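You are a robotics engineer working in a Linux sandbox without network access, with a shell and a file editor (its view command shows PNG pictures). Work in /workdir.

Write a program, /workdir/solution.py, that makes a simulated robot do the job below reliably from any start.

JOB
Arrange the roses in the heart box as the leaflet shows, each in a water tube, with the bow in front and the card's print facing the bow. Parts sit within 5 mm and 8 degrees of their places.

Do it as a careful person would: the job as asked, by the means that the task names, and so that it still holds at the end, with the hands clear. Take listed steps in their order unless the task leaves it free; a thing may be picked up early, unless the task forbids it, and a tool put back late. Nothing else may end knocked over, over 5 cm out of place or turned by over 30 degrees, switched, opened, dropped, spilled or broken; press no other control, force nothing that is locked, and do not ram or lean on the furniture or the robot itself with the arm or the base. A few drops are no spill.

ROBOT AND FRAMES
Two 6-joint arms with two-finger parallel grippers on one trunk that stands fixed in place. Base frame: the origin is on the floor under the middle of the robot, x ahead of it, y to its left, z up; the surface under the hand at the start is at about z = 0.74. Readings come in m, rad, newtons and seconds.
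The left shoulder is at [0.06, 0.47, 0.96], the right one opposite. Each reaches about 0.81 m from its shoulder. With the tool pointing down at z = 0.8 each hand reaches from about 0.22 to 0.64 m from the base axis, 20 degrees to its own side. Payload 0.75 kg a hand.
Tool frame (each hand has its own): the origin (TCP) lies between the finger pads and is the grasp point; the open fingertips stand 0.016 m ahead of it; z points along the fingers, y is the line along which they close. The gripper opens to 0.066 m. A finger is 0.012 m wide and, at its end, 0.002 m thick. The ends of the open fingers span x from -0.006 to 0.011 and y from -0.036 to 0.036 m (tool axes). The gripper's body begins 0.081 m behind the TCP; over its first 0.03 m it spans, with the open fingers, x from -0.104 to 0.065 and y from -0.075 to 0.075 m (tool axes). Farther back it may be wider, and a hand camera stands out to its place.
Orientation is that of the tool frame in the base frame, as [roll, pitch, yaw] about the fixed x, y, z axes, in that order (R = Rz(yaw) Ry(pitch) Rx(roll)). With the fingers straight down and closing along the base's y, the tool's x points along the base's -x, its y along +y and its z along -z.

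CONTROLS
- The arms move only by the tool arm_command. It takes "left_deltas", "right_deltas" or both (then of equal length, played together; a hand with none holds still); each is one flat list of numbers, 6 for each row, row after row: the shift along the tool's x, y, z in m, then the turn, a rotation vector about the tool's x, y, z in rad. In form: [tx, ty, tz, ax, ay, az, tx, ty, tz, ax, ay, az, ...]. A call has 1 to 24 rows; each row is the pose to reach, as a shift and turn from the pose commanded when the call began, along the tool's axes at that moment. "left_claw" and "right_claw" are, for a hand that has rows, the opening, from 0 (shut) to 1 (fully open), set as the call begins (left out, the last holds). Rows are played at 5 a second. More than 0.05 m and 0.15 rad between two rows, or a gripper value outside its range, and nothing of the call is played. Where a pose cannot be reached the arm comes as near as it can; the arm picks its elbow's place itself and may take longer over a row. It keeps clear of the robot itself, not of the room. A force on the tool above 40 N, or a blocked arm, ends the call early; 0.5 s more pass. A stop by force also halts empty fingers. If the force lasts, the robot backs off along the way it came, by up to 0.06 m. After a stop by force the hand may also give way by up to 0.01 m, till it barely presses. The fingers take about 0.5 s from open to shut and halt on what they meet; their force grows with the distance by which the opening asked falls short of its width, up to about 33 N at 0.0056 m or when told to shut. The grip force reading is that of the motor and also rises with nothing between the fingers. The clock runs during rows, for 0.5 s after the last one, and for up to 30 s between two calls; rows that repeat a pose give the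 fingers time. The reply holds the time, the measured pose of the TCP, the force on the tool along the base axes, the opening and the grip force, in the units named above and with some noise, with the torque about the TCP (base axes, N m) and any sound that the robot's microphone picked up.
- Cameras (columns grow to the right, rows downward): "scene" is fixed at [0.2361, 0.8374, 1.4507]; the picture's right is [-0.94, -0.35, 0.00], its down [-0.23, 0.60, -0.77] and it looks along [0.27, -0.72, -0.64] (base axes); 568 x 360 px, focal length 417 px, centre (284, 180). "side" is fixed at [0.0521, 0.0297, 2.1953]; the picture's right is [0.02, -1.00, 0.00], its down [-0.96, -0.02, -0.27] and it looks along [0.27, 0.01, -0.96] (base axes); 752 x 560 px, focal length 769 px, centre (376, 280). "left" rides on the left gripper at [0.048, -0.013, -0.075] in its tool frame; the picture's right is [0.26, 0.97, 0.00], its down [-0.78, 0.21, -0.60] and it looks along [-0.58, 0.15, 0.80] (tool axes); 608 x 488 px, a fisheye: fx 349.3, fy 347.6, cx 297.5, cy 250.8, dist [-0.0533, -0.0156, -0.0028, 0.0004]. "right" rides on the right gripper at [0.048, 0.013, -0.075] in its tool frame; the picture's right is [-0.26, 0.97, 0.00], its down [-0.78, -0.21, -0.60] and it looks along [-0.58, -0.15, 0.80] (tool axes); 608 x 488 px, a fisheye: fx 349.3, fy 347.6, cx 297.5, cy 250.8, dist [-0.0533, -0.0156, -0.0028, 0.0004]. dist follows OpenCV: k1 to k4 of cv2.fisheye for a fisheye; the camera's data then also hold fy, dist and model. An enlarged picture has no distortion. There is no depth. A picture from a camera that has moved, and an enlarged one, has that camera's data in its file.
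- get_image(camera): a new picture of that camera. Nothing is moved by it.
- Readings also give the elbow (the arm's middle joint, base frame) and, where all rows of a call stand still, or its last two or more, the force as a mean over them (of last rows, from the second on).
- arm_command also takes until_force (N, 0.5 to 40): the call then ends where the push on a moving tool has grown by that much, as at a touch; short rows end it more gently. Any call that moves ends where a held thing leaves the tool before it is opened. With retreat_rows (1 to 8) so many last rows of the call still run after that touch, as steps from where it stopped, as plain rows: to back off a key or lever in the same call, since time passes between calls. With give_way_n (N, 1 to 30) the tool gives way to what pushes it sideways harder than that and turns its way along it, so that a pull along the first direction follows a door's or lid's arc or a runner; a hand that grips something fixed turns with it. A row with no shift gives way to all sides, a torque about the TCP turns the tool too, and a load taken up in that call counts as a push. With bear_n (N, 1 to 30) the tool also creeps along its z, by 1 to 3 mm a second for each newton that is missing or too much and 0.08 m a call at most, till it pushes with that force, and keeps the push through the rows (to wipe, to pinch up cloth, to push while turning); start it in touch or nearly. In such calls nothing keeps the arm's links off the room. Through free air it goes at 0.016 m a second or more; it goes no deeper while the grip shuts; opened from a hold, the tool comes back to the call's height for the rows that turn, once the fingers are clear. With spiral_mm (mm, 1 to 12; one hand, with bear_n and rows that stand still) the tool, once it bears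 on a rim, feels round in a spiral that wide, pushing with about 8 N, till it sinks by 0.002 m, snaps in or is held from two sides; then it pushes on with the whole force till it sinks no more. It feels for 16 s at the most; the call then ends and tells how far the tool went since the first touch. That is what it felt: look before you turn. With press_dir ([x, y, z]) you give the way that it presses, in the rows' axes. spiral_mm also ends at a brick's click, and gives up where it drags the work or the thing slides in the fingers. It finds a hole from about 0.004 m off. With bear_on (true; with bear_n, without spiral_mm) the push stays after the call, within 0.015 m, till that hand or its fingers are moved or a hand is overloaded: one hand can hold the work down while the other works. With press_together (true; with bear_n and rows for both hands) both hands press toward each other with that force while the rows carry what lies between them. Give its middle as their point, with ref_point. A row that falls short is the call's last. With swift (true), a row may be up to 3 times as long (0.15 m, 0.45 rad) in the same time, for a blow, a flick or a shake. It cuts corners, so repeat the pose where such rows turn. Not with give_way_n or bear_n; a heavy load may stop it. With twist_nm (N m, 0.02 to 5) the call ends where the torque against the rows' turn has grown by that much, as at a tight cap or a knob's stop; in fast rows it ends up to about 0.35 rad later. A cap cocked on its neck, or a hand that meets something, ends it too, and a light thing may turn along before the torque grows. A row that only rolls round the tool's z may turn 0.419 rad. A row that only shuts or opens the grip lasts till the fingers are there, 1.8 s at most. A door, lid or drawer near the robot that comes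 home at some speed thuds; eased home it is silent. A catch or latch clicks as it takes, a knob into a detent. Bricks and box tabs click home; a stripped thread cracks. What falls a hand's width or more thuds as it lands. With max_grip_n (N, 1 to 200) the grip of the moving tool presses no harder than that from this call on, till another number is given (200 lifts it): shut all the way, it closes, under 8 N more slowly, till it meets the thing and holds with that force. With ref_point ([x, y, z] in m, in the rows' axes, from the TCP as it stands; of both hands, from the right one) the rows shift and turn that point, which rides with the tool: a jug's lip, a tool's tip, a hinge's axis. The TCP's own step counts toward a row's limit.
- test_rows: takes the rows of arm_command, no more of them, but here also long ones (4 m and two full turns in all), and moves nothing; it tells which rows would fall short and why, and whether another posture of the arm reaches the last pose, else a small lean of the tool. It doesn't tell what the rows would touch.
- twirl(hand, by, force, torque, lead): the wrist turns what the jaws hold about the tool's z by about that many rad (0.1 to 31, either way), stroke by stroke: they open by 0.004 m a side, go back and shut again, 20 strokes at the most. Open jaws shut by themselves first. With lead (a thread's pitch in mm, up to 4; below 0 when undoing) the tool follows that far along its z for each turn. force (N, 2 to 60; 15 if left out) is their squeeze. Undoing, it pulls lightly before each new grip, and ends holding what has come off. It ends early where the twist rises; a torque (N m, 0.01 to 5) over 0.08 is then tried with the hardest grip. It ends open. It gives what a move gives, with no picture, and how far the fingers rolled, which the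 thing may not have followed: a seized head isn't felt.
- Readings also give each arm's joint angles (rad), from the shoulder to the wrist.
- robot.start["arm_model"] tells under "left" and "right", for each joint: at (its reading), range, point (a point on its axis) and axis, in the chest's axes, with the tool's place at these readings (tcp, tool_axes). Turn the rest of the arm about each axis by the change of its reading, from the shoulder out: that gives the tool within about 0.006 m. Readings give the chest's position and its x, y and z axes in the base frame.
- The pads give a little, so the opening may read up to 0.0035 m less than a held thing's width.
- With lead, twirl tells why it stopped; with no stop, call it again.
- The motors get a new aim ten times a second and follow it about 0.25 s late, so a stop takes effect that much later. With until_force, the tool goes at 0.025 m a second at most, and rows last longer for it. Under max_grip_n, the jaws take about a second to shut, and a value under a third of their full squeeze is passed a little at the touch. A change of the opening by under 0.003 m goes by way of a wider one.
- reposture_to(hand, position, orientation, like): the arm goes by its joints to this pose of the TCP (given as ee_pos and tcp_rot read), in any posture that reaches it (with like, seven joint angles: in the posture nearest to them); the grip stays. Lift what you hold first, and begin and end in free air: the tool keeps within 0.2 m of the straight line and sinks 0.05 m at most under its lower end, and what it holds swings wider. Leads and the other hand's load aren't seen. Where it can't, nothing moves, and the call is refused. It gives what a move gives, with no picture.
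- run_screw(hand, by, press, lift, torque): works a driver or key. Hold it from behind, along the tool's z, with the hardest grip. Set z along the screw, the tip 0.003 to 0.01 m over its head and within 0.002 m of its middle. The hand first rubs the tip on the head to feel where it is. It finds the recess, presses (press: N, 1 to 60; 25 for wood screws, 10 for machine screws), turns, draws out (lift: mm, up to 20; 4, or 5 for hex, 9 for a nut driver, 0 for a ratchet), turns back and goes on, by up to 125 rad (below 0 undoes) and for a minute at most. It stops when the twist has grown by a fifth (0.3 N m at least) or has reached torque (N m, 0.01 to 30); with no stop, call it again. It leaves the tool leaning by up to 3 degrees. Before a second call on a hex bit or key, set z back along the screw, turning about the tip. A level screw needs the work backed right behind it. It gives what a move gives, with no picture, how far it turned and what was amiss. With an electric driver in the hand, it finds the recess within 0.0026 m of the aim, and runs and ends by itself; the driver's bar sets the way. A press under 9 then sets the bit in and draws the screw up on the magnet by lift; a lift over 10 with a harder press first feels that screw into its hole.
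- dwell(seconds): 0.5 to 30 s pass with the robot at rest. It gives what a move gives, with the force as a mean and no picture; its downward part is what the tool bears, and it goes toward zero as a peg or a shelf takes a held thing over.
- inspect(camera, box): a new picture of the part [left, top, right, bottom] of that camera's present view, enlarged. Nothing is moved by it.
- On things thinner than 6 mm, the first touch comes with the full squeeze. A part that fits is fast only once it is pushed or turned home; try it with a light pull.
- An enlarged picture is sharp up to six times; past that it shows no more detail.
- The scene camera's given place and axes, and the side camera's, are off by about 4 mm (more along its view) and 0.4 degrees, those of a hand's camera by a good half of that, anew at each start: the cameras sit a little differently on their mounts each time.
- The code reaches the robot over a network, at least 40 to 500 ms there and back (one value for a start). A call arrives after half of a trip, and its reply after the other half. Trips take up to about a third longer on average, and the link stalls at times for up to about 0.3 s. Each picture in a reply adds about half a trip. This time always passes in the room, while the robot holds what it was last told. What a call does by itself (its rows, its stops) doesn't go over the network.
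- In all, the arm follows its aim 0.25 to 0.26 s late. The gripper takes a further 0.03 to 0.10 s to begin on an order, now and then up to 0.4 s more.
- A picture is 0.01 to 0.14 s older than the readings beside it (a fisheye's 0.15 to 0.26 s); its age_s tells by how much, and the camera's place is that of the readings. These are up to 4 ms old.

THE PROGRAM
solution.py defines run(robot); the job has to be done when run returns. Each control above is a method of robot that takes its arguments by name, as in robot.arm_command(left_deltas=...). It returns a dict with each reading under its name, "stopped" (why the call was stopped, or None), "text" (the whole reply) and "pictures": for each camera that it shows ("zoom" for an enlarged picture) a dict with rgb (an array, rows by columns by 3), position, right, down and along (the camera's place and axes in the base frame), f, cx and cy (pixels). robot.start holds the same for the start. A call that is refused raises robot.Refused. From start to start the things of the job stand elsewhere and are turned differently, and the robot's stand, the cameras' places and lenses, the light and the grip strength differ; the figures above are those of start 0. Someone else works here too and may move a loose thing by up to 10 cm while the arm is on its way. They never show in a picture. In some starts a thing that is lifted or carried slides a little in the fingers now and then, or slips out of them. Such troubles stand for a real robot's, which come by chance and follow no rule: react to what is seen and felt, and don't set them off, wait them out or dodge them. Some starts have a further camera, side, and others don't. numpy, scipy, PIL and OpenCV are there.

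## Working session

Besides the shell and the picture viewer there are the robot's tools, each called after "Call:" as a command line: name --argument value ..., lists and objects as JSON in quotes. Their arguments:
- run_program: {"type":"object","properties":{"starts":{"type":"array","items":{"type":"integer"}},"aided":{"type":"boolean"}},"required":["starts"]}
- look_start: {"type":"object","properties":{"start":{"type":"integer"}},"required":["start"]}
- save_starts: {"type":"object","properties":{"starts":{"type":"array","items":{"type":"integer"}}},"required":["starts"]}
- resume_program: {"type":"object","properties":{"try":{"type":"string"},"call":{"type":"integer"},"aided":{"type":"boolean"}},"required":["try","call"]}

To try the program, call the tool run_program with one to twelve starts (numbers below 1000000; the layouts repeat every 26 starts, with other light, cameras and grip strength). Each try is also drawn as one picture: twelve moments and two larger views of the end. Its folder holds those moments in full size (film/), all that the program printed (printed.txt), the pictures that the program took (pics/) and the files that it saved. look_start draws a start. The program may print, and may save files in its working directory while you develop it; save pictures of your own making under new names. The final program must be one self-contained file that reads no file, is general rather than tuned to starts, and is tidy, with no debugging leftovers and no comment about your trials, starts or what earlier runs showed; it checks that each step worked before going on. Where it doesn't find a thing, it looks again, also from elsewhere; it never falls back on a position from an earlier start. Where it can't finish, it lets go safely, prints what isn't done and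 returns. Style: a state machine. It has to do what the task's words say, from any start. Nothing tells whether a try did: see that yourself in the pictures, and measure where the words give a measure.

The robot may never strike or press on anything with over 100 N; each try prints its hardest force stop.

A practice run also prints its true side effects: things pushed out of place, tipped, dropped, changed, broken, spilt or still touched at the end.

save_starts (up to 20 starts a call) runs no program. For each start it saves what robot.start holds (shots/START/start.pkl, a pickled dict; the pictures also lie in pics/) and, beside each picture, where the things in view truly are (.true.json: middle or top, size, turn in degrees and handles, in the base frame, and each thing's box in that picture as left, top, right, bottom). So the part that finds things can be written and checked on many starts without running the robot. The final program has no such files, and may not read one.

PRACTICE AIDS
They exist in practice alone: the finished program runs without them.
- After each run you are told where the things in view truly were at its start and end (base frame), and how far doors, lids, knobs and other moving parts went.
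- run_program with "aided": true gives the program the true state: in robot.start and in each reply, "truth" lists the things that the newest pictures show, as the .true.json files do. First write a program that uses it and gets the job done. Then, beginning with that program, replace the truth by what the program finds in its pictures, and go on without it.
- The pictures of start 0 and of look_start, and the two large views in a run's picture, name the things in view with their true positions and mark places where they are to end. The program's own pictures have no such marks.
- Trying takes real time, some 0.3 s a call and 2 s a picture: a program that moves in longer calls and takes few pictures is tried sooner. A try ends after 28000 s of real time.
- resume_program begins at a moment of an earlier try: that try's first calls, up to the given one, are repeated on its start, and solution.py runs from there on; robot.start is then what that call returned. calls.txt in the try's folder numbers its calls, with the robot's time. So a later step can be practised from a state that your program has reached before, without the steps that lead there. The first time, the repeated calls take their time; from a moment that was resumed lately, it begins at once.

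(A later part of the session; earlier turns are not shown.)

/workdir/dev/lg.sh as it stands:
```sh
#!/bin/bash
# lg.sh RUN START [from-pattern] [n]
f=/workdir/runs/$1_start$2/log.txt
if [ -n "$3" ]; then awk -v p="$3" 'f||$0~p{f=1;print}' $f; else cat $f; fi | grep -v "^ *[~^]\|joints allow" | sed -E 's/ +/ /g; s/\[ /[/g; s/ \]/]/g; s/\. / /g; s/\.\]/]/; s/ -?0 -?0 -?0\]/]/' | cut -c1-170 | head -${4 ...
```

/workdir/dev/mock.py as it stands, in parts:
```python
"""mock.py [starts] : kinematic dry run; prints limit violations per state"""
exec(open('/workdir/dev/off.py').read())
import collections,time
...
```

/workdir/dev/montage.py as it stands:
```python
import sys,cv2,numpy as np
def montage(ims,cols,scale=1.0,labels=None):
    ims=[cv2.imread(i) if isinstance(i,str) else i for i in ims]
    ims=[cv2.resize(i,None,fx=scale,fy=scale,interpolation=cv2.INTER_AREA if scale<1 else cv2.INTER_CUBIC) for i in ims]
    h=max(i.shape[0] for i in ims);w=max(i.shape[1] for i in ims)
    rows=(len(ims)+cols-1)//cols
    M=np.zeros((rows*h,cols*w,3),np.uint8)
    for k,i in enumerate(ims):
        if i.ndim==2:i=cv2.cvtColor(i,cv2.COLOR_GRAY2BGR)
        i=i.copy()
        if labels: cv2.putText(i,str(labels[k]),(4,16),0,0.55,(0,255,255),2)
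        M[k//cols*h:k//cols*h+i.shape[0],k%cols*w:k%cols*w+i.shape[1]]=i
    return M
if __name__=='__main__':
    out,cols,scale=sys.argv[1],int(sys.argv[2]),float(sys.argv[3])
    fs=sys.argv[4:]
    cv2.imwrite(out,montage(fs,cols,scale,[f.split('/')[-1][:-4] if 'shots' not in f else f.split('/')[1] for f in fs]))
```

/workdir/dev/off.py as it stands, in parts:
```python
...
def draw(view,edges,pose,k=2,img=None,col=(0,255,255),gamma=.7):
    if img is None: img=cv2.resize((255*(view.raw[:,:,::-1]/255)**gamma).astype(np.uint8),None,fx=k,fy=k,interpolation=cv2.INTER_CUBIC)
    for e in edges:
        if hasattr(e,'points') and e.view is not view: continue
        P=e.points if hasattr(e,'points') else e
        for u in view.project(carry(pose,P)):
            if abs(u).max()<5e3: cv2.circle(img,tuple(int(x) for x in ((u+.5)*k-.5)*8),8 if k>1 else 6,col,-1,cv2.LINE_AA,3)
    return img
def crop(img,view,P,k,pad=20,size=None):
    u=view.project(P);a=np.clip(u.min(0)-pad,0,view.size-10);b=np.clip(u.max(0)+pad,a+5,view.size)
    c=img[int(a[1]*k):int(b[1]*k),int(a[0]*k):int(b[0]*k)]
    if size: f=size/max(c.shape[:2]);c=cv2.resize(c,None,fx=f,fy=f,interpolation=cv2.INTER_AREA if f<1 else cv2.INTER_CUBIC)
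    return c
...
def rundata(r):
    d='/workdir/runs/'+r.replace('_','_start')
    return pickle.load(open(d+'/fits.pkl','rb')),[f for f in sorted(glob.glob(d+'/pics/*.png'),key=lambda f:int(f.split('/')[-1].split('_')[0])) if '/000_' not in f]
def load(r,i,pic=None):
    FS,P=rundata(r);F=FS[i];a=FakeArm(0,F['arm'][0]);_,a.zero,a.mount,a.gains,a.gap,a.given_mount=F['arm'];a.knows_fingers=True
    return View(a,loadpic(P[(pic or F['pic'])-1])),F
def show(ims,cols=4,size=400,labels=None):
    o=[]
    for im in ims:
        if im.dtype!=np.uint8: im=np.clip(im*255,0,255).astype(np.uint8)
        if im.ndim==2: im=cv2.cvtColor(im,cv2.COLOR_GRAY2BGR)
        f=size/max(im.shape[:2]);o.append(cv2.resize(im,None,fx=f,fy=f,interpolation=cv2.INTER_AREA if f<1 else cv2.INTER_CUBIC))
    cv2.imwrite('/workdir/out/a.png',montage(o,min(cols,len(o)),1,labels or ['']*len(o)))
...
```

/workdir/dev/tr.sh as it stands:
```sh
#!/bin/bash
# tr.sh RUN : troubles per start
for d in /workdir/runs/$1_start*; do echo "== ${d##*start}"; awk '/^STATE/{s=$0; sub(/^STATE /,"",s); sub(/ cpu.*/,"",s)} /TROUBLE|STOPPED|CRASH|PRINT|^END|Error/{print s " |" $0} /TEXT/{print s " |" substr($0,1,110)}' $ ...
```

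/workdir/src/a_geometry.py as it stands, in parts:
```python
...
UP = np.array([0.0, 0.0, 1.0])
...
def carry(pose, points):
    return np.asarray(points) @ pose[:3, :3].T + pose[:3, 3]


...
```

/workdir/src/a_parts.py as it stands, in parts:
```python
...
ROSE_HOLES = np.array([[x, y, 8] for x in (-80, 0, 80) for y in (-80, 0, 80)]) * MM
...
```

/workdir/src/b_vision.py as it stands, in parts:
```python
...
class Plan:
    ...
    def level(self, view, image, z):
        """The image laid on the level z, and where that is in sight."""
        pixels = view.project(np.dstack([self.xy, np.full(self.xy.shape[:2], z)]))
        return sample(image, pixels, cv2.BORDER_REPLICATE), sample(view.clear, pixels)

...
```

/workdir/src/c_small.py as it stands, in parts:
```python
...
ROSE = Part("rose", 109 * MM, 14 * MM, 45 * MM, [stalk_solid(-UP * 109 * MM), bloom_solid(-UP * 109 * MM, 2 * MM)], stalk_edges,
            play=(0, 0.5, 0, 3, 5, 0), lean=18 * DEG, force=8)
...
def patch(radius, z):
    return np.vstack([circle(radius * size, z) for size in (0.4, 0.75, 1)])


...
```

Call:
run_program --starts '[11,34,37,42,52,54,59,64]' --aided true

```text
start 11: the program ran to its end; ended at 898 s after 602 calls; force stops 0; side effects: heart rose is still touched; picture: runs/017_start11/film.png
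truly, at the start (base frame, m): heart box middle [0.608, 0.071, 0.783], turned -89.0 degrees; tube insert middle [0.576, 0.368, 0.765], turned 85.0 degrees; capped water tube middle [0.361, 0.1, 0.785], turned -91.0 degrees; short red rose middle [0.6, -0.239, 0.81], turned -81.0 degrees; capped water tube middle [0.36, 0.052, 0.785], turned -91.0 degrees; short pink rose middle [0.508, -0.174, 0.81], turned -34.0 degrees; capped water tube middle [0.359, 0.004, 0.785], turned -91.0 degrees; short pink rose middle [0.678, -0.227, 0.81], turned 13.0 degrees; capped water tube middle [0.358, -0.044, 0.785], turned -91.0 degrees; short white rose middle [0.534, -0.33, 0.81], turned 60.0 degrees; capped water tube middle [0.409, 0.099, 0.785], turned -91.0 degrees; short red rose middle [0.613, -0.318, 0.81], turned 107.0 degrees; capped water tube middle [0.408, 0.051, 0.785], turned -91.0 degrees; short red rose middle [0.522, -0.251, 0.81], turned 154.0 degrees; capped water tube middle [0.407, 0.003, 0.785], turned -91.0 degrees; short red rose middle [0.692, -0.306, 0.81], turned -159.0 degrees
truly, at the end (base frame, m): heart box middle [0.514, 0.351, 0.783], turned -90.0 degrees; tube insert middle [0.516, 0.35, 0.769], turned -90.0 degrees; capped water tube middle [0.592, 0.311, 0.784], turned -45.0 degrees; short red rose middle [0.553, 0.271, 0.815], turned -168.0 degrees; capped water tube middle [0.592, 0.389, 0.784], turned -45.0 degrees; short pink rose middle [0.513, 0.311, 0.815], turned -124.0 degrees; capped water tube middle [0.553, 0.272, 0.784], turned -45.0 degrees; short pink rose middle [0.514, 0.389, 0.815], turned -72.0 degrees; capped water tube middle [0.552, 0.428, 0.785], turned -46.0 degrees; short white rose middle [0.553, 0.351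, 0.815], turned -23.0 degrees; capped water tube middle [0.553, 0.35, 0.784], turned -45.0 degrees; short red rose middle [0.592, 0.388, 0.815], turned 71.0 degrees; capped water tube middle [0.514, 0.311, 0.784], turned -45.0 degrees; short red rose middle [0.591, 0.311, 0.815], turned 14.0 degrees; capped water tube middle [0.514, 0.389, 0.784], turned -44.0 degrees; short red rose middle [0.525, 0.324, 1.03], turned 110.0 degrees

start 34: the program ran to its end; ended at 633 s after 390 calls; force stops 0; side effects: none; picture: runs/017_start34/film.png
truly, at the start (base frame, m): heart box middle [0.544, 0.18, 0.783], turned -90.0 degrees; tube insert middle [0.57, 0.441, 0.765], turned -80.0 degrees; capped water tube middle [0.338, 0.248, 0.785], turned -86.0 degrees; short red rose middle [0.577, -0.068, 0.81], turned -83.0 degrees; capped water tube middle [0.341, 0.2, 0.785], turned -86.0 degrees; short pink rose middle [0.487, 0.0, 0.81], turned -36.0 degrees; capped water tube middle [0.345, 0.152, 0.785], turned -86.0 degrees; short pink rose middle [0.656, -0.059, 0.81], turned 11.0 degrees; capped water tube middle [0.348, 0.104, 0.785], turned -86.0 degrees; short white rose middle [0.508, -0.157, 0.81], turned 58.0 degrees; capped water tube middle [0.386, 0.251, 0.785], turned -86.0 degrees; short red rose middle [0.588, -0.147, 0.81], turned 105.0 degrees; capped water tube middle [0.389, 0.204, 0.785], turned -86.0 degrees; short red rose middle [0.498, -0.078, 0.81], turned 152.0 degrees; capped water tube middle [0.393, 0.156, 0.785], turned -86.0 degrees; short red rose middle [0.667, -0.138, 0.81], turned -161.0 degrees
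truly, at the end (base frame, m): heart box middle [0.543, 0.417, 0.783], turned -90.0 degrees; tube insert middle [0.545, 0.417, 0.769], turned -90.0 degrees; capped water tube middle [0.621, 0.378, 0.784], turned -45.0 degrees; short red rose middle [0.577, -0.068, 0.81], turned -83.0 degrees; capped water tube middle [0.621, 0.457, 0.784], turned -45.0 degrees; short pink rose middle [0.543, 0.378, 0.815], turned 87.0 degrees; capped water tube middle [0.583, 0.34, 0.784], turned -41.0 degrees; short pink rose middle [0.656, -0.059, 0.81], turned 11.0 degrees; capped water tube middle [0.582, 0.495, 0.784], turned -36.0 degrees; short white rose middle [0.582, 0.417, 0.815], turned -170.0 degrees; capped water tube middle [0.582, 0.417, 0.784], turned -45.0 degrees; short red rose middle [0.588, -0.147, 0.81], turned 105.0 degrees; capped water tube middle [0.543, 0.378, 0.784], turned -45.0 degrees; short red rose middle [0.498, -0.078, 0.81], turned 152.0 degrees; capped water tube middle [0.543, 0.456, 0.784], turned -44.0 degrees; short red rose middle [0.667, -0.138, 0.81], turned -161.0 degrees

start 37: the program ran to its end; ended at 620 s after 363 calls; force stops 0; side effects: none; picture: runs/017_start37/film.png
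truly, at the start (base frame, m): heart box middle [0.608, 0.071, 0.783], turned -89.0 degrees; tube insert middle [0.576, 0.368, 0.765], turned 85.0 degrees; capped water tube middle [0.361, 0.1, 0.785], turned -91.0 degrees; short red rose middle [0.6, -0.239, 0.81], turned -81.0 degrees; capped water tube middle [0.36, 0.052, 0.785], turned -91.0 degrees; short pink rose middle [0.508, -0.174, 0.81], turned -34.0 degrees; capped water tube middle [0.359, 0.004, 0.785], turned -91.0 degrees; short pink rose middle [0.678, -0.227, 0.81], turned 13.0 degrees; capped water tube middle [0.358, -0.044, 0.785], turned -91.0 degrees; short white rose middle [0.534, -0.33, 0.81], turned 60.0 degrees; capped water tube middle [0.409, 0.099, 0.785], turned -91.0 degrees; short red rose middle [0.613, -0.318, 0.81], turned 107.0 degrees; capped water tube middle [0.408, 0.051, 0.785], turned -91.0 degrees; short red rose middle [0.522, -0.251, 0.81], turned 154.0 degrees; capped water tube middle [0.407, 0.003, 0.785], turned -91.0 degrees; short red rose middle [0.692, -0.306, 0.81], turned -159.0 degrees
truly, at the end (base frame, m): heart box middle [0.515, 0.351, 0.783], turned -90.0 degrees; tube insert middle [0.514, 0.351, 0.769], turned -90.0 degrees; capped water tube middle [0.589, 0.312, 0.784], turned -45.0 degrees; short red rose middle [0.6, -0.239, 0.81], turned -81.0 degrees; capped water tube middle [0.589, 0.39, 0.784], turned -45.0 degrees; short pink rose middle [0.511, 0.312, 0.815], turned -125.0 degrees; capped water tube middle [0.55, 0.273, 0.784], turned -46.0 degrees; short pink rose middle [0.678, -0.227, 0.81], turned 13.0 degrees; capped water tube middle [0.55, 0.429, 0.784], turned -34.0 degrees; short white rose middle [0.55, 0.351, 0.815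], turned -24.0 degrees; capped water tube middle [0.551, 0.351, 0.784], turned -45.0 degrees; short red rose middle [0.613, -0.318, 0.81], turned 107.0 degrees; capped water tube middle [0.511, 0.312, 0.784], turned -44.0 degrees; short red rose middle [0.522, -0.251, 0.81], turned 154.0 degrees; capped water tube middle [0.511, 0.39, 0.784], turned -48.0 degrees; short red rose middle [0.692, -0.306, 0.81], turned -159.0 degrees

start 42: the program ran to its end; ended at 494 s after 292 calls; force stops 0; side effects: none; picture: runs/017_start42/film.png
truly, at the start (base frame, m): heart box middle [0.467, -0.052, 0.783], turned -97.0 degrees; tube insert middle [0.492, 0.271, 0.765], turned -90.0 degrees; capped water tube middle [0.237, 0.057, 0.785], turned -95.0 degrees; short red rose middle [0.473, -0.323, 0.81], turned -92.0 degrees; capped water tube middle [0.233, 0.01, 0.785], turned -95.0 degrees; short pink rose middle [0.395, -0.241, 0.81], turned -45.0 degrees; capped water tube middle [0.228, -0.038, 0.785], turned -95.0 degrees; short pink rose middle [0.552, -0.326, 0.81], turned 2.0 degrees; capped water tube middle [0.224, -0.086, 0.785], turned -95.0 degrees; short white rose middle [0.391, -0.4, 0.81], turned 49.0 degrees; capped water tube middle [0.285, 0.053, 0.785], turned -95.0 degrees; short red rose middle [0.471, -0.403, 0.81], turned 96.0 degrees; capped water tube middle [0.28, 0.005, 0.785], turned -95.0 degrees; short red rose middle [0.394, -0.32, 0.81], turned 143.0 degrees; capped water tube middle [0.276, -0.043, 0.785], turned -95.0 degrees; short red rose middle [0.55, -0.407, 0.81], turned -170.0 degrees
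truly, at the end (base frame, m): heart box middle [0.426, 0.165, 0.783], turned -91.0 degrees; tube insert middle [0.426, 0.164, 0.769], turned -91.0 degrees; capped water tube middle [0.501, 0.124, 0.784], turned -35.0 degrees; short red rose middle [0.473, -0.323, 0.81], turned -92.0 degrees; capped water tube middle [0.502, 0.202, 0.784], turned -46.0 degrees; short pink rose middle [0.395, -0.241, 0.81], turned -45.0 degrees; capped water tube middle [0.461, 0.085, 0.784], turned -38.0 degrees; short pink rose middle [0.552, -0.326, 0.81], turned 2.0 degrees; capped water tube middle [0.464, 0.241, 0.784], turned -6.0 degrees; short white rose middle [0.391, -0.4, 0.81], turned 49.0 degrees; capped water tube middle [0.463, 0.164, 0.784], turned -45.0 degrees; short red rose middle [0.471, -0.403, 0.81], turned 96.0 degrees; capped water tube middle [0.423, 0.125, 0.784], turned -34.0 degrees; short red rose middle [0.394, -0.32, 0.81], turned 143.0 degrees; capped water tube middle [0.424, 0.203, 0.784], turned -45.0 degrees; short red rose middle [0.55, -0.407, 0.81], turned -170.0 degrees

start 52: the program ran to its end; ended at 989 s after 545 calls; force stops 0; side effects: heart rose is still touched; heart rose does not stay where it was left; picture: runs/017_start52/film.png
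truly, at the start (base frame, m): heart box middle [0.541, 0.025, 0.783], turned -86.0 degrees; tube insert middle [0.587, 0.368, 0.765], turned -77.0 degrees; capped water tube middle [0.328, 0.103, 0.785], turned -86.0 degrees; short red rose middle [0.54, -0.278, 0.81], turned -101.0 degrees; capped water tube middle [0.331, 0.055, 0.785], turned -86.0 degrees; short pink rose middle [0.476, -0.186, 0.81], turned -54.0 degrees; capped water tube middle [0.334, 0.008, 0.785], turned -86.0 degrees; short pink rose middle [0.618, -0.294, 0.81], turned -7.0 degrees; capped water tube middle [0.337, -0.04, 0.785], turned -86.0 degrees; short white rose middle [0.447, -0.342, 0.81], turned 40.0 degrees; capped water tube middle [0.376, 0.107, 0.785], turned -86.0 degrees; short red rose middle [0.526, -0.357, 0.81], turned 87.0 degrees; capped water tube middle [0.379, 0.059, 0.785], turned -86.0 degrees; short red rose middle [0.463, -0.263, 0.81], turned 134.0 degrees; capped water tube middle [0.382, 0.011, 0.785], turned -86.0 degrees; short red rose middle [0.604, -0.373, 0.81], turned -179.0 degrees
truly, at the end (base frame, m): heart box middle [0.512, 0.369, 0.783], turned -91.0 degrees; tube insert middle [0.512, 0.369, 0.769], turned -91.0 degrees; capped water tube middle [0.587, 0.329, 0.784], turned -36.0 degrees; short red rose middle [0.553, 0.284, 0.914], turned 168.0 degrees; capped water tube middle [0.589, 0.407, 0.784], turned -45.0 degrees; short pink rose middle [0.509, 0.33, 0.815], turned -147.0 degrees; capped water tube middle [0.548, 0.291, 0.784], turned -42.0 degrees; short pink rose middle [0.511, 0.408, 0.815], turned -50.0 degrees; capped water tube middle [0.55, 0.446, 0.784], turned -48.0 degrees; short white rose middle [0.55, 0.369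, 0.815], turned -30.0 degrees; capped water tube middle [0.549, 0.369, 0.784], turned -46.0 degrees; short red rose middle [0.589, 0.407, 0.815], turned 71.0 degrees; capped water tube middle [0.51, 0.33, 0.784], turned -36.0 degrees; short red rose middle [0.587, 0.329, 0.815], turned 19.0 degrees; capped water tube middle [0.511, 0.408, 0.784], turned -37.0 degrees; short red rose middle [0.604, -0.373, 0.81], turned -179.0 degrees

start 54: the program ran to its end; ended at 500 s after 367 calls; force stops 0; side effects: none; picture: runs/017_start54/film.png
truly, at the start (base frame, m): heart box middle [0.501, 0.162, 0.783], turned -106.0 degrees; tube insert middle [0.513, 0.523, 0.765], turned -177.0 degrees; capped water tube middle [0.255, 0.189, 0.785], turned -88.0 degrees; short red rose middle [0.51, -0.138, 0.81], turned -64.0 degrees; capped water tube middle [0.257, 0.141, 0.785], turned -88.0 degrees; short pink rose middle [0.403, -0.104, 0.81], turned -17.0 degrees; capped water tube middle [0.258, 0.093, 0.785], turned -88.0 degrees; short pink rose middle [0.582, -0.104, 0.81], turned 30.0 degrees; capped water tube middle [0.259, 0.045, 0.785], turned -88.0 degrees; short white rose middle [0.475, -0.245, 0.81], turned 77.0 degrees; capped water tube middle [0.303, 0.19, 0.785], turned -88.0 degrees; short red rose middle [0.547, -0.21, 0.81], turned 124.0 degrees; capped water tube middle [0.305, 0.142, 0.785], turned -88.0 degrees; short red rose middle [0.439, -0.173, 0.81], turned 171.0 degrees; capped water tube middle [0.306, 0.094, 0.785], turned -88.0 degrees; short red rose middle [0.618, -0.176, 0.81], turned -142.0 degrees
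truly, at the end (base frame, m): heart box middle [0.47, 0.212, 0.783], turned -90.0 degrees; tube insert middle [0.472, 0.213, 0.769], turned -90.0 degrees; capped water tube middle [0.547, 0.173, 0.784], turned -45.0 degrees; short red rose middle [0.51, -0.14, 0.81], turned -63.0 degrees; capped water tube middle [0.548, 0.251, 0.784], turned -41.0 degrees; short pink rose middle [0.47, 0.175, 0.815], turned -28.0 degrees; capped water tube middle [0.508, 0.135, 0.784], turned -29.0 degrees; short pink rose middle [0.582, -0.104, 0.81], turned 31.0 degrees; capped water tube middle [0.509, 0.29, 0.784], turned -45.0 degrees; short white rose middle [0.508, 0.212, 0.815], turned 94.0 degrees; capped water tube middle [0.509, 0.212, 0.784], turned -45.0 degrees; short red rose middle [0.546, -0.21, 0.81], turned 125.0 degrees; capped water tube middle [0.47, 0.174, 0.784], turned -41.0 degrees; short red rose middle [0.438, -0.175, 0.81], turned 172.0 degrees; capped water tube middle [0.47, 0.252, 0.784], turned -44.0 degrees; short red rose middle [0.619, -0.175, 0.81], turned -141.0 degrees

start 59: the program ran to its end; ended at 1128 s after 766 calls; force stops 0; side effects: none; picture: runs/017_start59/film.png
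truly, at the start (base frame, m): heart box middle [0.573, 0.052, 0.783], turned -94.0 degrees; tube insert middle [0.567, 0.359, 0.765], turned 96.0 degrees; capped water tube middle [0.318, 0.097, 0.785], turned -86.0 degrees; short red rose middle [0.559, -0.247, 0.81], turned -114.0 degrees; capped water tube middle [0.321, 0.049, 0.785], turned -86.0 degrees; short pink rose middle [0.517, -0.142, 0.81], turned -67.0 degrees; capped water tube middle [0.324, 0.001, 0.785], turned -86.0 degrees; short pink rose middle [0.631, -0.28, 0.81], turned -20.0 degrees; capped water tube middle [0.327, -0.047, 0.785], turned -86.0 degrees; short white rose middle [0.454, -0.288, 0.81], turned 27.0 degrees; capped water tube middle [0.366, 0.1, 0.785], turned -86.0 degrees; short red rose middle [0.528, -0.32, 0.81], turned 74.0 degrees; capped water tube middle [0.369, 0.052, 0.785], turned -86.0 degrees; short red rose middle [0.487, -0.215, 0.81], turned 121.0 degrees; capped water tube middle [0.372, 0.004, 0.785], turned -86.0 degrees; short red rose middle [0.6, -0.354, 0.81], turned 168.0 degrees
truly, at the end (base frame, m): heart box middle [0.526, 0.388, 0.783], turned -89.0 degrees; tube insert middle [0.526, 0.386, 0.769], turned -88.0 degrees; capped water tube middle [0.603, 0.349, 0.784], turned -43.0 degrees; short red rose middle [0.565, 0.31, 0.815], turned 169.0 degrees; capped water tube middle [0.6, 0.427, 0.784], turned -28.0 degrees; short pink rose middle [0.525, 0.347, 0.815], turned -103.0 degrees; capped water tube middle [0.565, 0.309, 0.784], turned -36.0 degrees; short pink rose middle [0.522, 0.425, 0.815], turned -82.0 degrees; capped water tube middle [0.56, 0.464, 0.784], turned -43.0 degrees; short white rose middle [0.563, 0.387, 0.815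], turned -47.0 degrees; capped water tube middle [0.563, 0.387, 0.784], turned -43.0 degrees; short red rose middle [0.603, 0.35, 0.815], turned -31.0 degrees; capped water tube middle [0.525, 0.347, 0.784], turned -40.0 degrees; short red rose middle [0.6, 0.427, 0.815], turned 90.0 degrees; capped water tube middle [0.523, 0.425, 0.784], turned -29.0 degrees; short red rose middle [0.56, 0.465, 0.815], turned 110.0 degrees

start 64: the program ran to its end; ended at 518 s after 294 calls; force stops 0; side effects: none; picture: runs/017_start64/film.png
truly, at the start (base frame, m): heart box middle [0.617, 0.131, 0.783], turned -97.0 degrees; tube insert middle [0.642, 0.408, 0.765], turned -87.0 degrees; capped water tube middle [0.384, 0.202, 0.785], turned -90.0 degrees; short red rose middle [0.611, -0.149, 0.81], turned -108.0 degrees; capped water tube middle [0.384, 0.154, 0.785], turned -90.0 degrees; short pink rose middle [0.558, -0.05, 0.81], turned -61.0 degrees; capped water tube middle [0.384, 0.106, 0.785], turned -90.0 degrees; short pink rose middle [0.686, -0.174, 0.81], turned -14.0 degrees; capped water tube middle [0.384, 0.058, 0.785], turned -90.0 degrees; short white rose middle [0.511, -0.201, 0.81], turned 33.0 degrees; capped water tube middle [0.432, 0.202, 0.785], turned -90.0 degrees; short red rose middle [0.587, -0.226, 0.81], turned 80.0 degrees; capped water tube middle [0.432, 0.154, 0.785], turned -90.0 degrees; short red rose middle [0.536, -0.125, 0.81], turned 127.0 degrees; capped water tube middle [0.432, 0.106, 0.785], turned -90.0 degrees; short red rose middle [0.662, -0.251, 0.81], turned 174.0 degrees
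truly, at the end (base frame, m): heart box middle [0.543, 0.485, 0.783], turned -91.0 degrees; tube insert middle [0.545, 0.484, 0.769], turned -91.0 degrees; capped water tube middle [0.62, 0.444, 0.784], turned -46.0 degrees; short red rose middle [0.611, -0.149, 0.81], turned -108.0 degrees; capped water tube middle [0.621, 0.522, 0.784], turned -50.0 degrees; short pink rose middle [0.558, -0.05, 0.81], turned -61.0 degrees; capped water tube middle [0.581, 0.406, 0.784], turned -47.0 degrees; short pink rose middle [0.686, -0.174, 0.81], turned -14.0 degrees; capped water tube middle [0.583, 0.562, 0.784], turned -44.0 degrees; short white rose middle [0.511, -0.201, 0.81], turned 33.0 degrees; capped water tube middle [0.582, 0.483, 0.784], turned -49.0 degrees; short red rose middle [0.587, -0.226, 0.81], turned 80.0 degrees; capped water tube middle [0.543, 0.445, 0.784], turned -45.0 degrees; short red rose middle [0.536, -0.125, 0.81], turned 127.0 degrees; capped water tube middle [0.543, 0.523, 0.784], turned -46.0 degrees; short red rose middle [0.662, -0.251, 0.81], turned 174.0 degrees
```

```bash
cd /workdir; dev/tr.sh 017 8
```

```text
== 11
take_insert the insert t=97 call 72 | STOPPED call 83 stopped in row 6 (left hand): the held thing left the tool; the commanded pose is now the measured one
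take_insert the insert t=97 call 72 | TEXT 117.5 stopped in row 6 (left hand): the held thing left the tool; the commanded pose is now the measure
take_insert the insert t=97 call 72 | TROUBLE the insert left the fingers
check_part rose 7 (red) t=809 call 538 | TROUBLE rose 7 (red) is not in its place
set_part rose 7 (red) t=866 call 575 | TROUBLE the rose sits wrong in the fingers
set_part rose 7 (red) t=879 call 584 | TROUBLE the rose sits wrong in the fingers
set_part rose 7 (red) t=888 call 593 | TROUBLE the rose sits wrong in the fingers
recover rose 7 (red) t=891 call 595 |END t=898
== 34
take_rose rose 3 (pink) t=536 call 326 | TROUBLE no pink rose is to be seen
take_rose rose 3 (pink) t=558 call 340 | TROUBLE no pink rose is to be seen
take_rose rose 3 (pink) t=579 call 354 | TROUBLE no pink rose is to be seen
take_rose rose 3 (pink) t=610 call 376 | TROUBLE no pink rose is to be seen
recover rose 3 (pink) t=619 call 381 |END t=632
== 37
take_rose rose 3 (pink) t=534 call 307 | TROUBLE no pink rose is to be seen
take_rose rose 3 (pink) t=556 call 321 | TROUBLE no pink rose is to be seen
take_rose rose 3 (pink) t=577 call 335 | TROUBLE no pink rose is to be seen
take_rose rose 3 (pink) t=598 call 349 | TROUBLE no pink rose is to be seen
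recover rose 3 (pink) t=607 call 354 |END t=619
== 42
take_rose rose 1 (white) t=391 call 228 | TROUBLE no white rose is to be seen
take_rose rose 1 (white) t=416 call 244 | TROUBLE no white rose is to be seen
take_rose rose 1 (white) t=442 call 260 | TROUBLE no white rose is to be seen
take_rose rose 1 (white) t=467 call 276 | TROUBLE no white rose is to be seen
recover rose 1 (white) t=480 call 283 |END t=492
== 52
take_rose rose 3 (pink) t=563 call 314 | TROUBLE no pink rose is to be seen
pass_rose rose 6 (red) t=856 call 465 | TROUBLE the rose does not go in
set_part rose 6 (red) t=944 call 516 | TROUBLE the rose sits wrong in the fingers
set_part rose 6 (red) t=958 call 525 | TROUBLE the rose sits wrong in the fingers
set_part rose 6 (red) t=971 call 534 | TROUBLE the rose sits wrong in the fingers
set_part rose 6 (red) t=984 call 543 | TROUBLE the rose sits wrong in the fingers
set_part rose 6 (red) t=984 call 543 |END t=988
== 54
take_rose rose 3 (pink) t=430 call 311 | TROUBLE no pink rose is to be seen
take_rose rose 3 (pink) t=449 call 325 | TROUBLE no pink rose is to be seen
take_rose rose 3 (pink) t=466 call 339 | TROUBLE no pink rose is to be seen
take_rose rose 3 (pink) t=483 call 353 | TROUBLE no pink rose is to be seen
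recover rose 3 (pink) t=490 call 358 |END t=500
== 59
take_rose rose 8 (red) t=818 call 516 | TROUBLE no red rose is to be seen
take_bow the bow t=905 call 571 | TROUBLE the bow is not where it should be
find_card the card t=956 call 608 | TROUBLE the card block is not to be seen
recover the card t=988 call 637 | TROUBLE the box is not to be seen
recover the card t=1023 call 668 | TROUBLE the box is not to be seen
recover the card t=1055 call 698 | TROUBLE the box is not to be seen
find_card the card t=1094 call 735 | TROUBLE the card block is not to be seen
find_card the card t=1094 call 735 |END t=1128
== 64
take_rose rose 1 (white) t=404 call 230 | TROUBLE no white rose is to be seen
take_rose rose 1 (white) t=433 call 246 | TROUBLE no white rose is to be seen
take_rose rose 1 (white) t=460 call 262 | TROUBLE no white rose is to be seen
take_rose rose 1 (white) t=488 call 278 | TROUBLE no white rose is to be seen
recover rose 1 (white) t=502 call 285 |END t=516
```

```bash
cd /workdir; grep -h "bloom" runs/017*/log.txt | awk '{printf "%s:%s/%s ", substr($3,1,1),$5,$7}'; echo; grep -h "TRUTH" runs/017*/log.txt | grep -v "rose\|tube\|box" | cut -c9-; python3 - <<'E'
exec(open('/workdir/dev/off.py').read())
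ims=[];L=[]
for s in (34,37,42,54,64,52,59,11):
    r='017_%d'%s;FS,_=rundata(r)
    i=[i for i,F in enumerate(FS[:-1]) if F['who']=='recognise rose rack' and not FS[i+1]['who'].startswith('bloom') and F['state']=='take_rose']
    j=[i for i,F in enumerate(FS[:-1]) if F['who'].startswith('bloom') and (F['support']<.55 or FS[i+1]['state']=='recover' or FS[i+1]['who'].startswith('bloom'))]
    if i:
        v,F=load(r,i[0]);P=level(F['pose']);ims.append(crop(draw(v,[patch(.012,.007)[48:]+h for h in ROSE_HOLES+UP*ROSE.length],P,2,gamma=1),v,carry(P,ROSE_HOLES+UP*.11),2,40));L.append('%d %d'%(s,i[0]))
    if j:
        v,F=load(r,j[0]);ims.append(draw(v,[patch(.018,.007),patch(.007,.04-.109)],F['pose'],2,gamma=1,col=(255,0,0)));L.append('%d %d'%(s,j[0]))
show(ims,5,300,L)
E
```

```text
w:1.00/18 w:0.96/100 p:0.85/22 p:0.97/100 p:0.94/19 p:0.90/100 r:1.00/19 r:1.00/100 r:1.00/13 r:0.94/97 r:0.99/43 r:1.00/100 r:0.96/18 r:0.54/100 r:0.99/19 w:0.96/15 w:1.00/100 p:0.97/51 p:0.96/84 p:0.94/8 p:0.94/8 p:0.94/6 p:0.94/8 w:0.99/18 w:0.99/97 p:0.96/26 p:0.79/100 p:0.96/6 p:0.97/9 p:0.96/9 p:0.97/9 w:0.65/0 w:0.97/0 w:0.69/0 w:0.97/0 w:0.68/0 w:0.97/0 w:0.68/0 w:0.97/0 w:0.99/20 w:0.96/100 p:0.85/45 p:1.00/100 p:0.93/11 p:0.94/12 p:0.93/100 r:1.00/16 r:1.00/97 r:1.00/20 r:0.92/98 r:0.99/18 w:0.97/12 w:0.97/86 p:0.90/20 p:0.88/100 p:0.88/1 p:0.86/1 p:0.89/2 p:0.93/2 w:0.97/18 w:0.97/100 p:0.89/76 p:0.94/100 p:0.83/16 p:0.99/100 r:1.00/20 r:1.00/93 r:1.00/15 r:1.00/100 r:1.00/16 r:1.00/100 r:1.00/44 r:1.00/98 r:1.00/8 r:0.99/15 r:1.00/100 w:0.93/8 w:0.69/0 w:0.93/8 w:0.86/0 w:0.93/5 w:0.83/1 w:0.93/6 w:0.93/1 
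```

View /workdir/out/a.png

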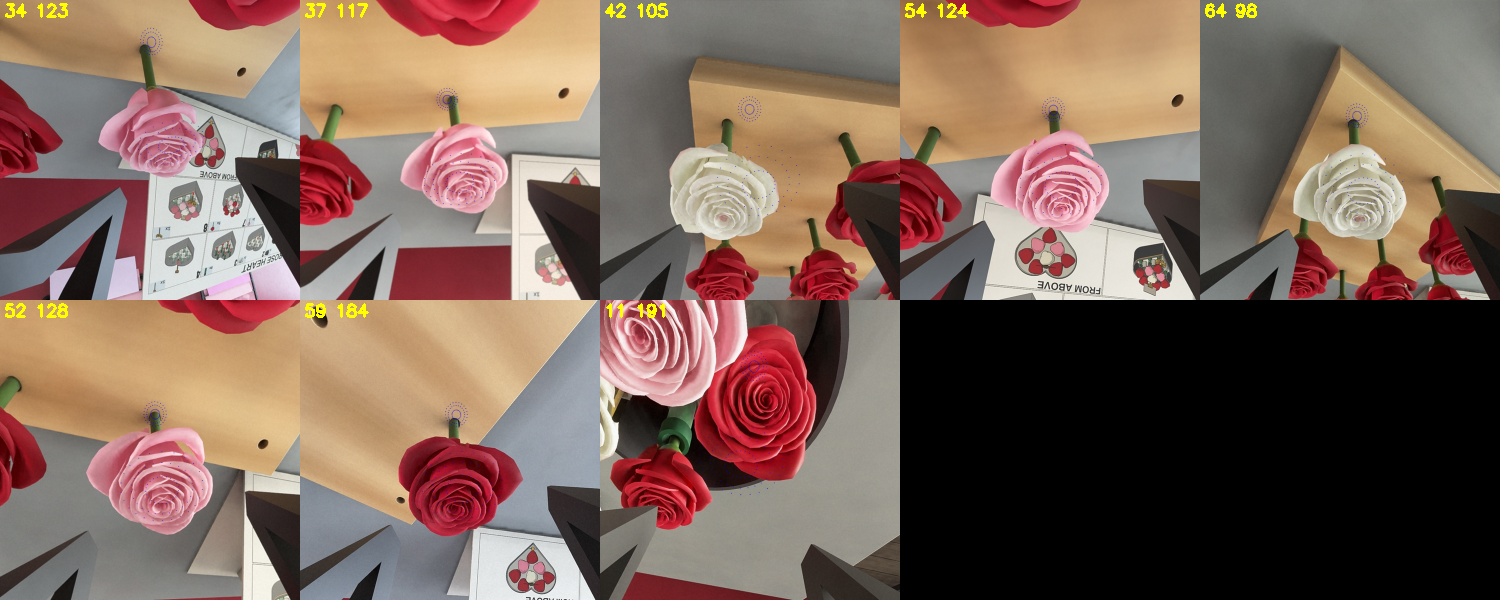

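```bash
cd /workdir; grep "zero" runs/01[67]*/log.txt | sed -E 's/runs.|start|.log.txt|array//g; s/ +/ /g'; dev/lg.sh 017 42 "" 24 | grep -v move; grep "rose rack" runs/017_start42/log.txt | sed -E 's/ +/ /g' | head -3;  dev/lg.sh 017 11 "STATE set_part rose 7" 12
```

```text
016_26: zero [([-0.2, -0.3, 0.5, -0. , 0.4, -2.7]), ([-1.3, -0.5, 0.4, 4.5, 1. , -0.2])] rms [0.5 0.3 1. 0.5 1.6 0.3] 9
016_28: zero [([ 0.5, 0.1, -0. , -0.8, 1.3, -0.6]), ([-0.2, -0.3, 0.1, 2.6, -0.4, -1.8])] rms [0.4 0.6 0.9 0.5 1.3 0.3] 9
016_34: zero [([ 0.4, 0.1, -0.2, -2.5, 0.1, 3.3]), ([-1.5, -0.3, 0.2, 2.9, 2.9, -1.3])] rms [0.4 1. 1.2 0.5 2. 0.3] 8
016_37: zero [([-2.3, 0.2, -0. , 4.6, -1. , -5. ]), ([ 1.1, -0.1, 0.4, -1.6, -1. , 0.8])] rms [0.8 0.7 0.5 1.1 1.4 0.6] 9
016_38: zero [([ 1.5, 0.3, -0.7, -3.6, 2.7, -0.8]), ([ 0.4, -0.1, 0.1, -0.5, 0. , -1.1])] rms [1. 0.6 1.5 0.7 1.7 0.4] 9
016_42: zero [([-1.7, 0.3, -0.1, 2.9, -0.6, -3.1]), ([ 1.3, 0.2, 0.4, -2.7, 0.3, -0. ])] rms [0.5 0.7 0.6 0.9 1.5 0.4] 8
017_11: zero [([-2.2, 0.2, -0.1, 4.6, -0.9, -5.6]), ([ 0.9, -0.1, 0.5, -1.3, -0.9, -0.4])] rms [0.7 1.2 0.5 1.2 1.2 0.4] 9
017_34: zero [([ 0.4, 0.2, -0.3, -2.4, 0.1, 3.3]), ([-1.5, -0.3, 0.1, 3. , 3. , -1.3])] rms [0.4 0.8 1.1 0.5 2. 0.3] 8
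017_37: zero [([-2.3, 0.1, 0.1, 4.6, -1.1, -5.2]), ([ 1.1, -0. , 0.3, -1.6, -1. , 0.7])] rms [0.7 0.7 0.4 1.1 1.4 0.6] 9
017_42: zero [([ 0. , 0.2, -0. , 2.9, -0.5, -3. ]), ([ 0., 0., 0., -0., -0., -0.])] rms [0.2 0.6 0.5 0.7 1.8 0.4] 6
017_52: zero [([-0. , -0.2, 0.4, -0. , 0.6, -3. ]), ([-1.2, -0.4, 0.3, 4.2, 0.8, -0.2])] rms [0.4 0.4 1.1 0.6 1.6 0.1] 9
017_54: zero [([ 0.1, 0.1, -0.2, -0.6, 1.2, -0.9]), ([-0.4, -0.5, 0.5, 3.1, -0.3, -1.5])] rms [1. 0.9 1.4 0.4 1.2 0.4] 8
017_59: zero [([ 0.5, -0.1, 0.2, -3.3, 0.9, 5.6]), ([-0.7, -0.1, 0.2, 0.9, 2.8, -2.6])] rms [0.5 0.4 0.6 0.3 1.3 0.2] 9
017_64: zero [([ 1.1, 0.3, -0.5, -3.5, 2.5, -1. ]), ([ 0.6, -0.2, 0.1, -0.4, 0.3, -0.7])] rms [0.4 0.5 1.3 0.6 1.4 0.2] 8
STATE survey the insert t=0 call 0 cpu 1
 fit#0 recognise box sup 0.96 n 171 [9.3 -4 -10.5 -2 3.4 -6]
 fit#1 recognise box sup 0.90 n 107 [-1.1 -5.5 2.8 -3.4 1.5 -1.2]
 fit#2 recognise box sup 0.90 n 133 [-3.4 -2.3 -2.9 -1.7 3.4 -1.9]
 fit#3 recognise tubes sup 0.97 n 326 [-2.4 -4.5 5.6 -2.8 1.9 -1.5]
 fit#4 recognise tubes sup 0.93 n 313 [-3.3 -0.6 0.7 -2.8 2.1 1.5]
 fit#5 recognise tubes sup 0.89 n 352 [-3.6 -1.6 -1.2 -1.3 1.8 2.2]
 fit#6 recognise tubes sup 0.83 n 344 [-3.9 -1.4 -0.6 -0.9 1.7 -0.8]
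 fit#7 recognise tubes sup 0.91 n 354 [-0.6 -1.3 0.5 -0.8 1.2 0]
 fit#8 recognise tubes sup 0.90 n 304 [-4.4 -2.6 0.9 -1.1 3 2.4]
 fit#9 recognise pick block sup 0.89 n 83 [-2.4 -0.5 11.2 -1 5.1 -1.2]
 fit#10 recognise pick block sup 0.94 n 66 [-2.8 -0 5.6 0 4.4 -1.6]
 fit#11 recognise pick block sup 0.99 n 86 [-2.3 -0.5 5.9 -0.6 4.5 -0.7]
 fit#12 recognise insert sup 0.97 n 230 [0.6 -1.7 0.2 -2.9 2.5 -2.6]
 fit#13 recognise insert sup 0.48 n 271 [0.4 0.5 1.6 6.2 -2.2 -2.2]
 fit#14 recognise insert sup 0.59 n 267 [-1.8 0.2 -0.1 -3 -2.2 -0.5]
 fit#15 recognise insert sup 0.97 n 230 [0.7 -1.7 0.2 -3 2.4 -0.6]
 fit#16 recognise insert sup 1.00 n 236 [5.6 -2 -6.8 -2 3.5 -2.5]
 fit#17 recognise insert sup 0.61 n 263 [-1.4 -5.8 -8.1 4.2 1.1 -1.6]
 fit#18 recognise insert sup 0.67 n 233 [-7.2 2.1 -8.6 2.7 -3.2 -2.5]
 fit#19 recognise insert sup 1.00 n 236 [5.7 -1.8 -6.8 -2.1 3.4 -0.5]
 fit#20 recognise insert sup 0.98 n 274 [0.6 -0.7 -6.8 -1.8 3.1 -2.9]
 fit#21 recognise insert sup 0.71 n 248 [-4.4 -2.3 -6 2.4 -1.7 -1]
 fit#22 recognise insert sup 0.71 n 247 [-4.4 -2.2 -6 2.3 -1.7 -3]
 fit#40 recognise rose rack sup 0.98 n 84 [-3.6 1.4 11. 3.9 0.7 1.2]
 fit#41 recognise rose rack sup 0.99 n 82 [-1.3 -1.2 2.7 2.9 2.4 1. ]
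 fit#42 recognise rose rack sup 1.00 n 65 [ 0.2 -1.9 -6.4 1.4 3.3 -1.3]
STATE set_part rose 7 (red) t=793 call 530 cpu 53
 fit#189 fit_held sup 0.67 n 214 [0 -1.1 0 -0.1 10.4 0]
 fit#190 find_mouth sup 1.00 n 39 [1.8 0 0]
 settle [0.2 -1 -0.1 0 -0.1 -0.1]
 move left enter [0.5 -0.4 0.1 0.1 -0.2 0] gap 47.3
 move left seat [0.3 -0.2 2 0 -0.3 -0.1] gap 47.0
STATE check_part rose 7 (red) t=809 call 538 cpu 54
 fit#191 bloom red sup 0.54 n 100 [0 0 0]
 TROUBLE rose 7 (red) is not in its place
STATE recover rose 7 (red) t=809 call 539 cpu 54
 move left recover [0.1 -0.1 -0 -0.1 0 0.1] gap 66.0
 fit#192 recognise box sup 0.68 n 148 [0.8 -2.5 1.3 0 0 -4.3]
```

```bash
cd /workdir; for s in 42 34 54 64; do grep -B12 "zero" runs/017_start$s/log.txt | grep "recognise tubes" | awk '{printf "%s %s/%s  ", $1,$5,$7}'; echo; done; dev/lg.sh 017 59 "STATE take_bow" 36 | grep -v "settle\|move"; dev/lg.sh 017 52 "STATE pass_rose rose 6" 40 | grep -v "settle\|move"
```

```text
fit#45 0.75/347  fit#46 0.73/345  fit#47 0.74/298  
fit#39 0.90/319  fit#40 0.87/322  fit#41 0.72/219  
fit#40 0.87/358  fit#41 0.85/348  fit#42 0.73/289  
fit#38 0.90/329  fit#39 0.91/309  fit#40 0.70/246  
STATE take_bow the bow t=905 call 571 cpu 54
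 fit#198 recognise pick block sup 0.98 n 83 [-0.2 2.5 2.6 0 0 2]
 fit#199 examine sup 0.53 n 182 [4.1 4.4 0 -0.3 0.2 -0.7]
 TROUBLE the bow is not where it should be
STATE recover the bow t=911 call 575 cpu 55
 fit#200 recognise box sup 0.63 n 146 [1.1 -3.4 -0.9 0 0 -1.1]
STATE take_bow the bow t=921 call 583 cpu 55
 fit#201 recognise pick block sup 1.00 n 83 [0.5 0.3 2.9 0 0 1.7]
 fit#202 examine sup 0.61 n 182 [4.5 3.8 0 -0.3 0.2 -0.6]
 grip 13.3
STATE set_part the bow t=934 call 591 cpu 56
 fit#203 fit_held sup 0.68 n 104 [0 -0 -0 -1.7 4.6 0.1]
 fit#204 find_mouth sup 0.89 n 13 [7 0.3 0]
 fit#205 fit_held sup 0.96 n 82 [0 0 -0 1.2 -1.7 0]
 fit#206 find_mouth sup 0.54 n 64 [-4.9 1.2 0]
 fit#207 fit_held sup 0.81 n 77 [-0 0.1 0 1 0.6 -0]
 fit#208 find_mouth sup 0.64 n 64 [-4.8 0.5 0]
 fit#209 fit_held sup 0.54 n 57 [-0 0 0 0.8 -0.8 0]
STATE check_part the bow t=951 call 605 cpu 57
 fit#210 height_over sup 0.72 n 166 [0.5 -0 7.5 0 0 -1.8]
STATE find_card the card t=956 call 608 cpu 58
 fit#211 recognise card block sup 0.96 n 111 [7.2 -10.2 35.5 3.8 -0.3 -0.9]
 fit#212 recognise card block sup 0.98 n 115 [-0.5 0.5 -0.7 0.3 -0.5 -1.1]
 fit#213 recognise card block sup 0.96 n 115 [-0.5 1.1 -1.7 0.2 0 -15.3]
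 fit#214 recognise card block sup 0.75 n 141 [1.4 -2 11.4 -1.8 -1.3 -0.2]
 fit#215 recognise card block sup 0.74 n 158 [1.5 -1.9 15.5 -1.6 -1.4 -14.4]
 fit#216 recognise card block sup 0.99 n 107 [0 1.4 0.6 0.5 -0.5 -0.6]
 fit#217 recognise card block sup 0.55 n 151 [-2.2 -0.9 3.6 2 5.3 -7.1]
 fit#218 recognise card block sup 0.79 n 162 [17.6 -0.4 36.9 -0.5 -6.8 0.9]
 fit#219 recognise card block sup 0.65 n 157 [-0.9 -2.3 0.6 -4.5 0.3 -7.8]
STATE pass_rose rose 6 (red) t=856 call 465 cpu 45
 fit#171 fit_held sup 1.00 n 188 [-0 -0 0 -0.5 -2.2 0]
 fit#172 find_mouth sup 0.93 n 60 [-0.9 0.1 0]
 fit#173 fit_held sup 0.86 n 140 [0 -0.1 0 -0.8 -4.4 0.1]
 NOT IN
 fit#174 fit_held sup 1.00 n 187 [0 -0.5 0 -0.2 0 -0]
 fit#175 find_mouth sup 0.97 n 60 [-0.1 -0.3 0]
 fit#176 fit_held sup 0.81 n 141 [0 -0.1 0 -1 -4.1 0.1]
 NOT IN
 fit#177 fit_held sup 1.00 n 188 [0 -0.7 -0 0.1 0.3 0]
 fit#178 find_mouth sup 0.92 n 60 [0.2 0.3 0]
 fit#179 fit_held sup 0.87 n 134 [-0 -0.2 0 -1.2 -6 0.2]
 NOT IN
 fit#180 fit_held sup 1.00 n 189 [0 -0.6 0 0.1 0.1 -0]
 fit#181 find_mouth sup 0.95 n 60 [-0.1 0 0]
 fit#182 fit_held sup 0.83 n 141 [0 0 0 -1.2 -4 0.2]
 NOT IN
 TROUBLE the rose does not go in
STATE recover rose 6 (red) t=888 call 487 cpu 48
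 fit#183 recognise tube rack sup 0.96 n 45 [0.1 -1.7 -0.3 0 0 0.8]
 TRUTH short red rose [0.326, 0.04, 0.941] -64.0 7 [0.875, 1.006]
STATE pass_rose rose 6 (red) t=899 call 494 cpu 48
 fit#184 fit_held sup 0.83 n 189 [0 0 0 -0 0.4 0]
 fit#185 find_mouth sup 1.00 n 60 [-1.7 -2.3 0]
 fit#186 fit_held sup 0.74 n 172 [0 -0.5 0 0.5 1.7 -0.1]
 TRUTH short red rose [0.312, 0.034, 0.797] 77.0 39 [0.727, 0.866]
STATE take_over_rose rose 6 (red) t=918 call 504 cpu 49
 fit#187 find_mouth sup 1.00 n 36 [-1.6 3.7 0]
```

```bash
cd /workdir; dev/lg.sh 017 52 "STATE set_part rose 6" 6; python3 dev/fits.py 017_42:45,47 017_59:202,203,208,209,210,200,212 017_52:173,190 017_11:189 -w -s 400 -c 4
```

```text
STATE set_part rose 6 (red) t=944 call 516 cpu 50
 move left enter [2 3.6 -1.8 -0 -0.1 -0] gap 45.2
 fit#190 fit_held sup 0.32 n 164 [0 -0.3 -0 -3.4 -6.9 -0.3]
 TROUBLE the rose sits wrong in the fingers
STATE recover rose 6 (red) t=949 call 518 cpu 50
 move left recover [0.4 -1.1 0.7 -0 -0.1 -0.1] gap 45.2
```

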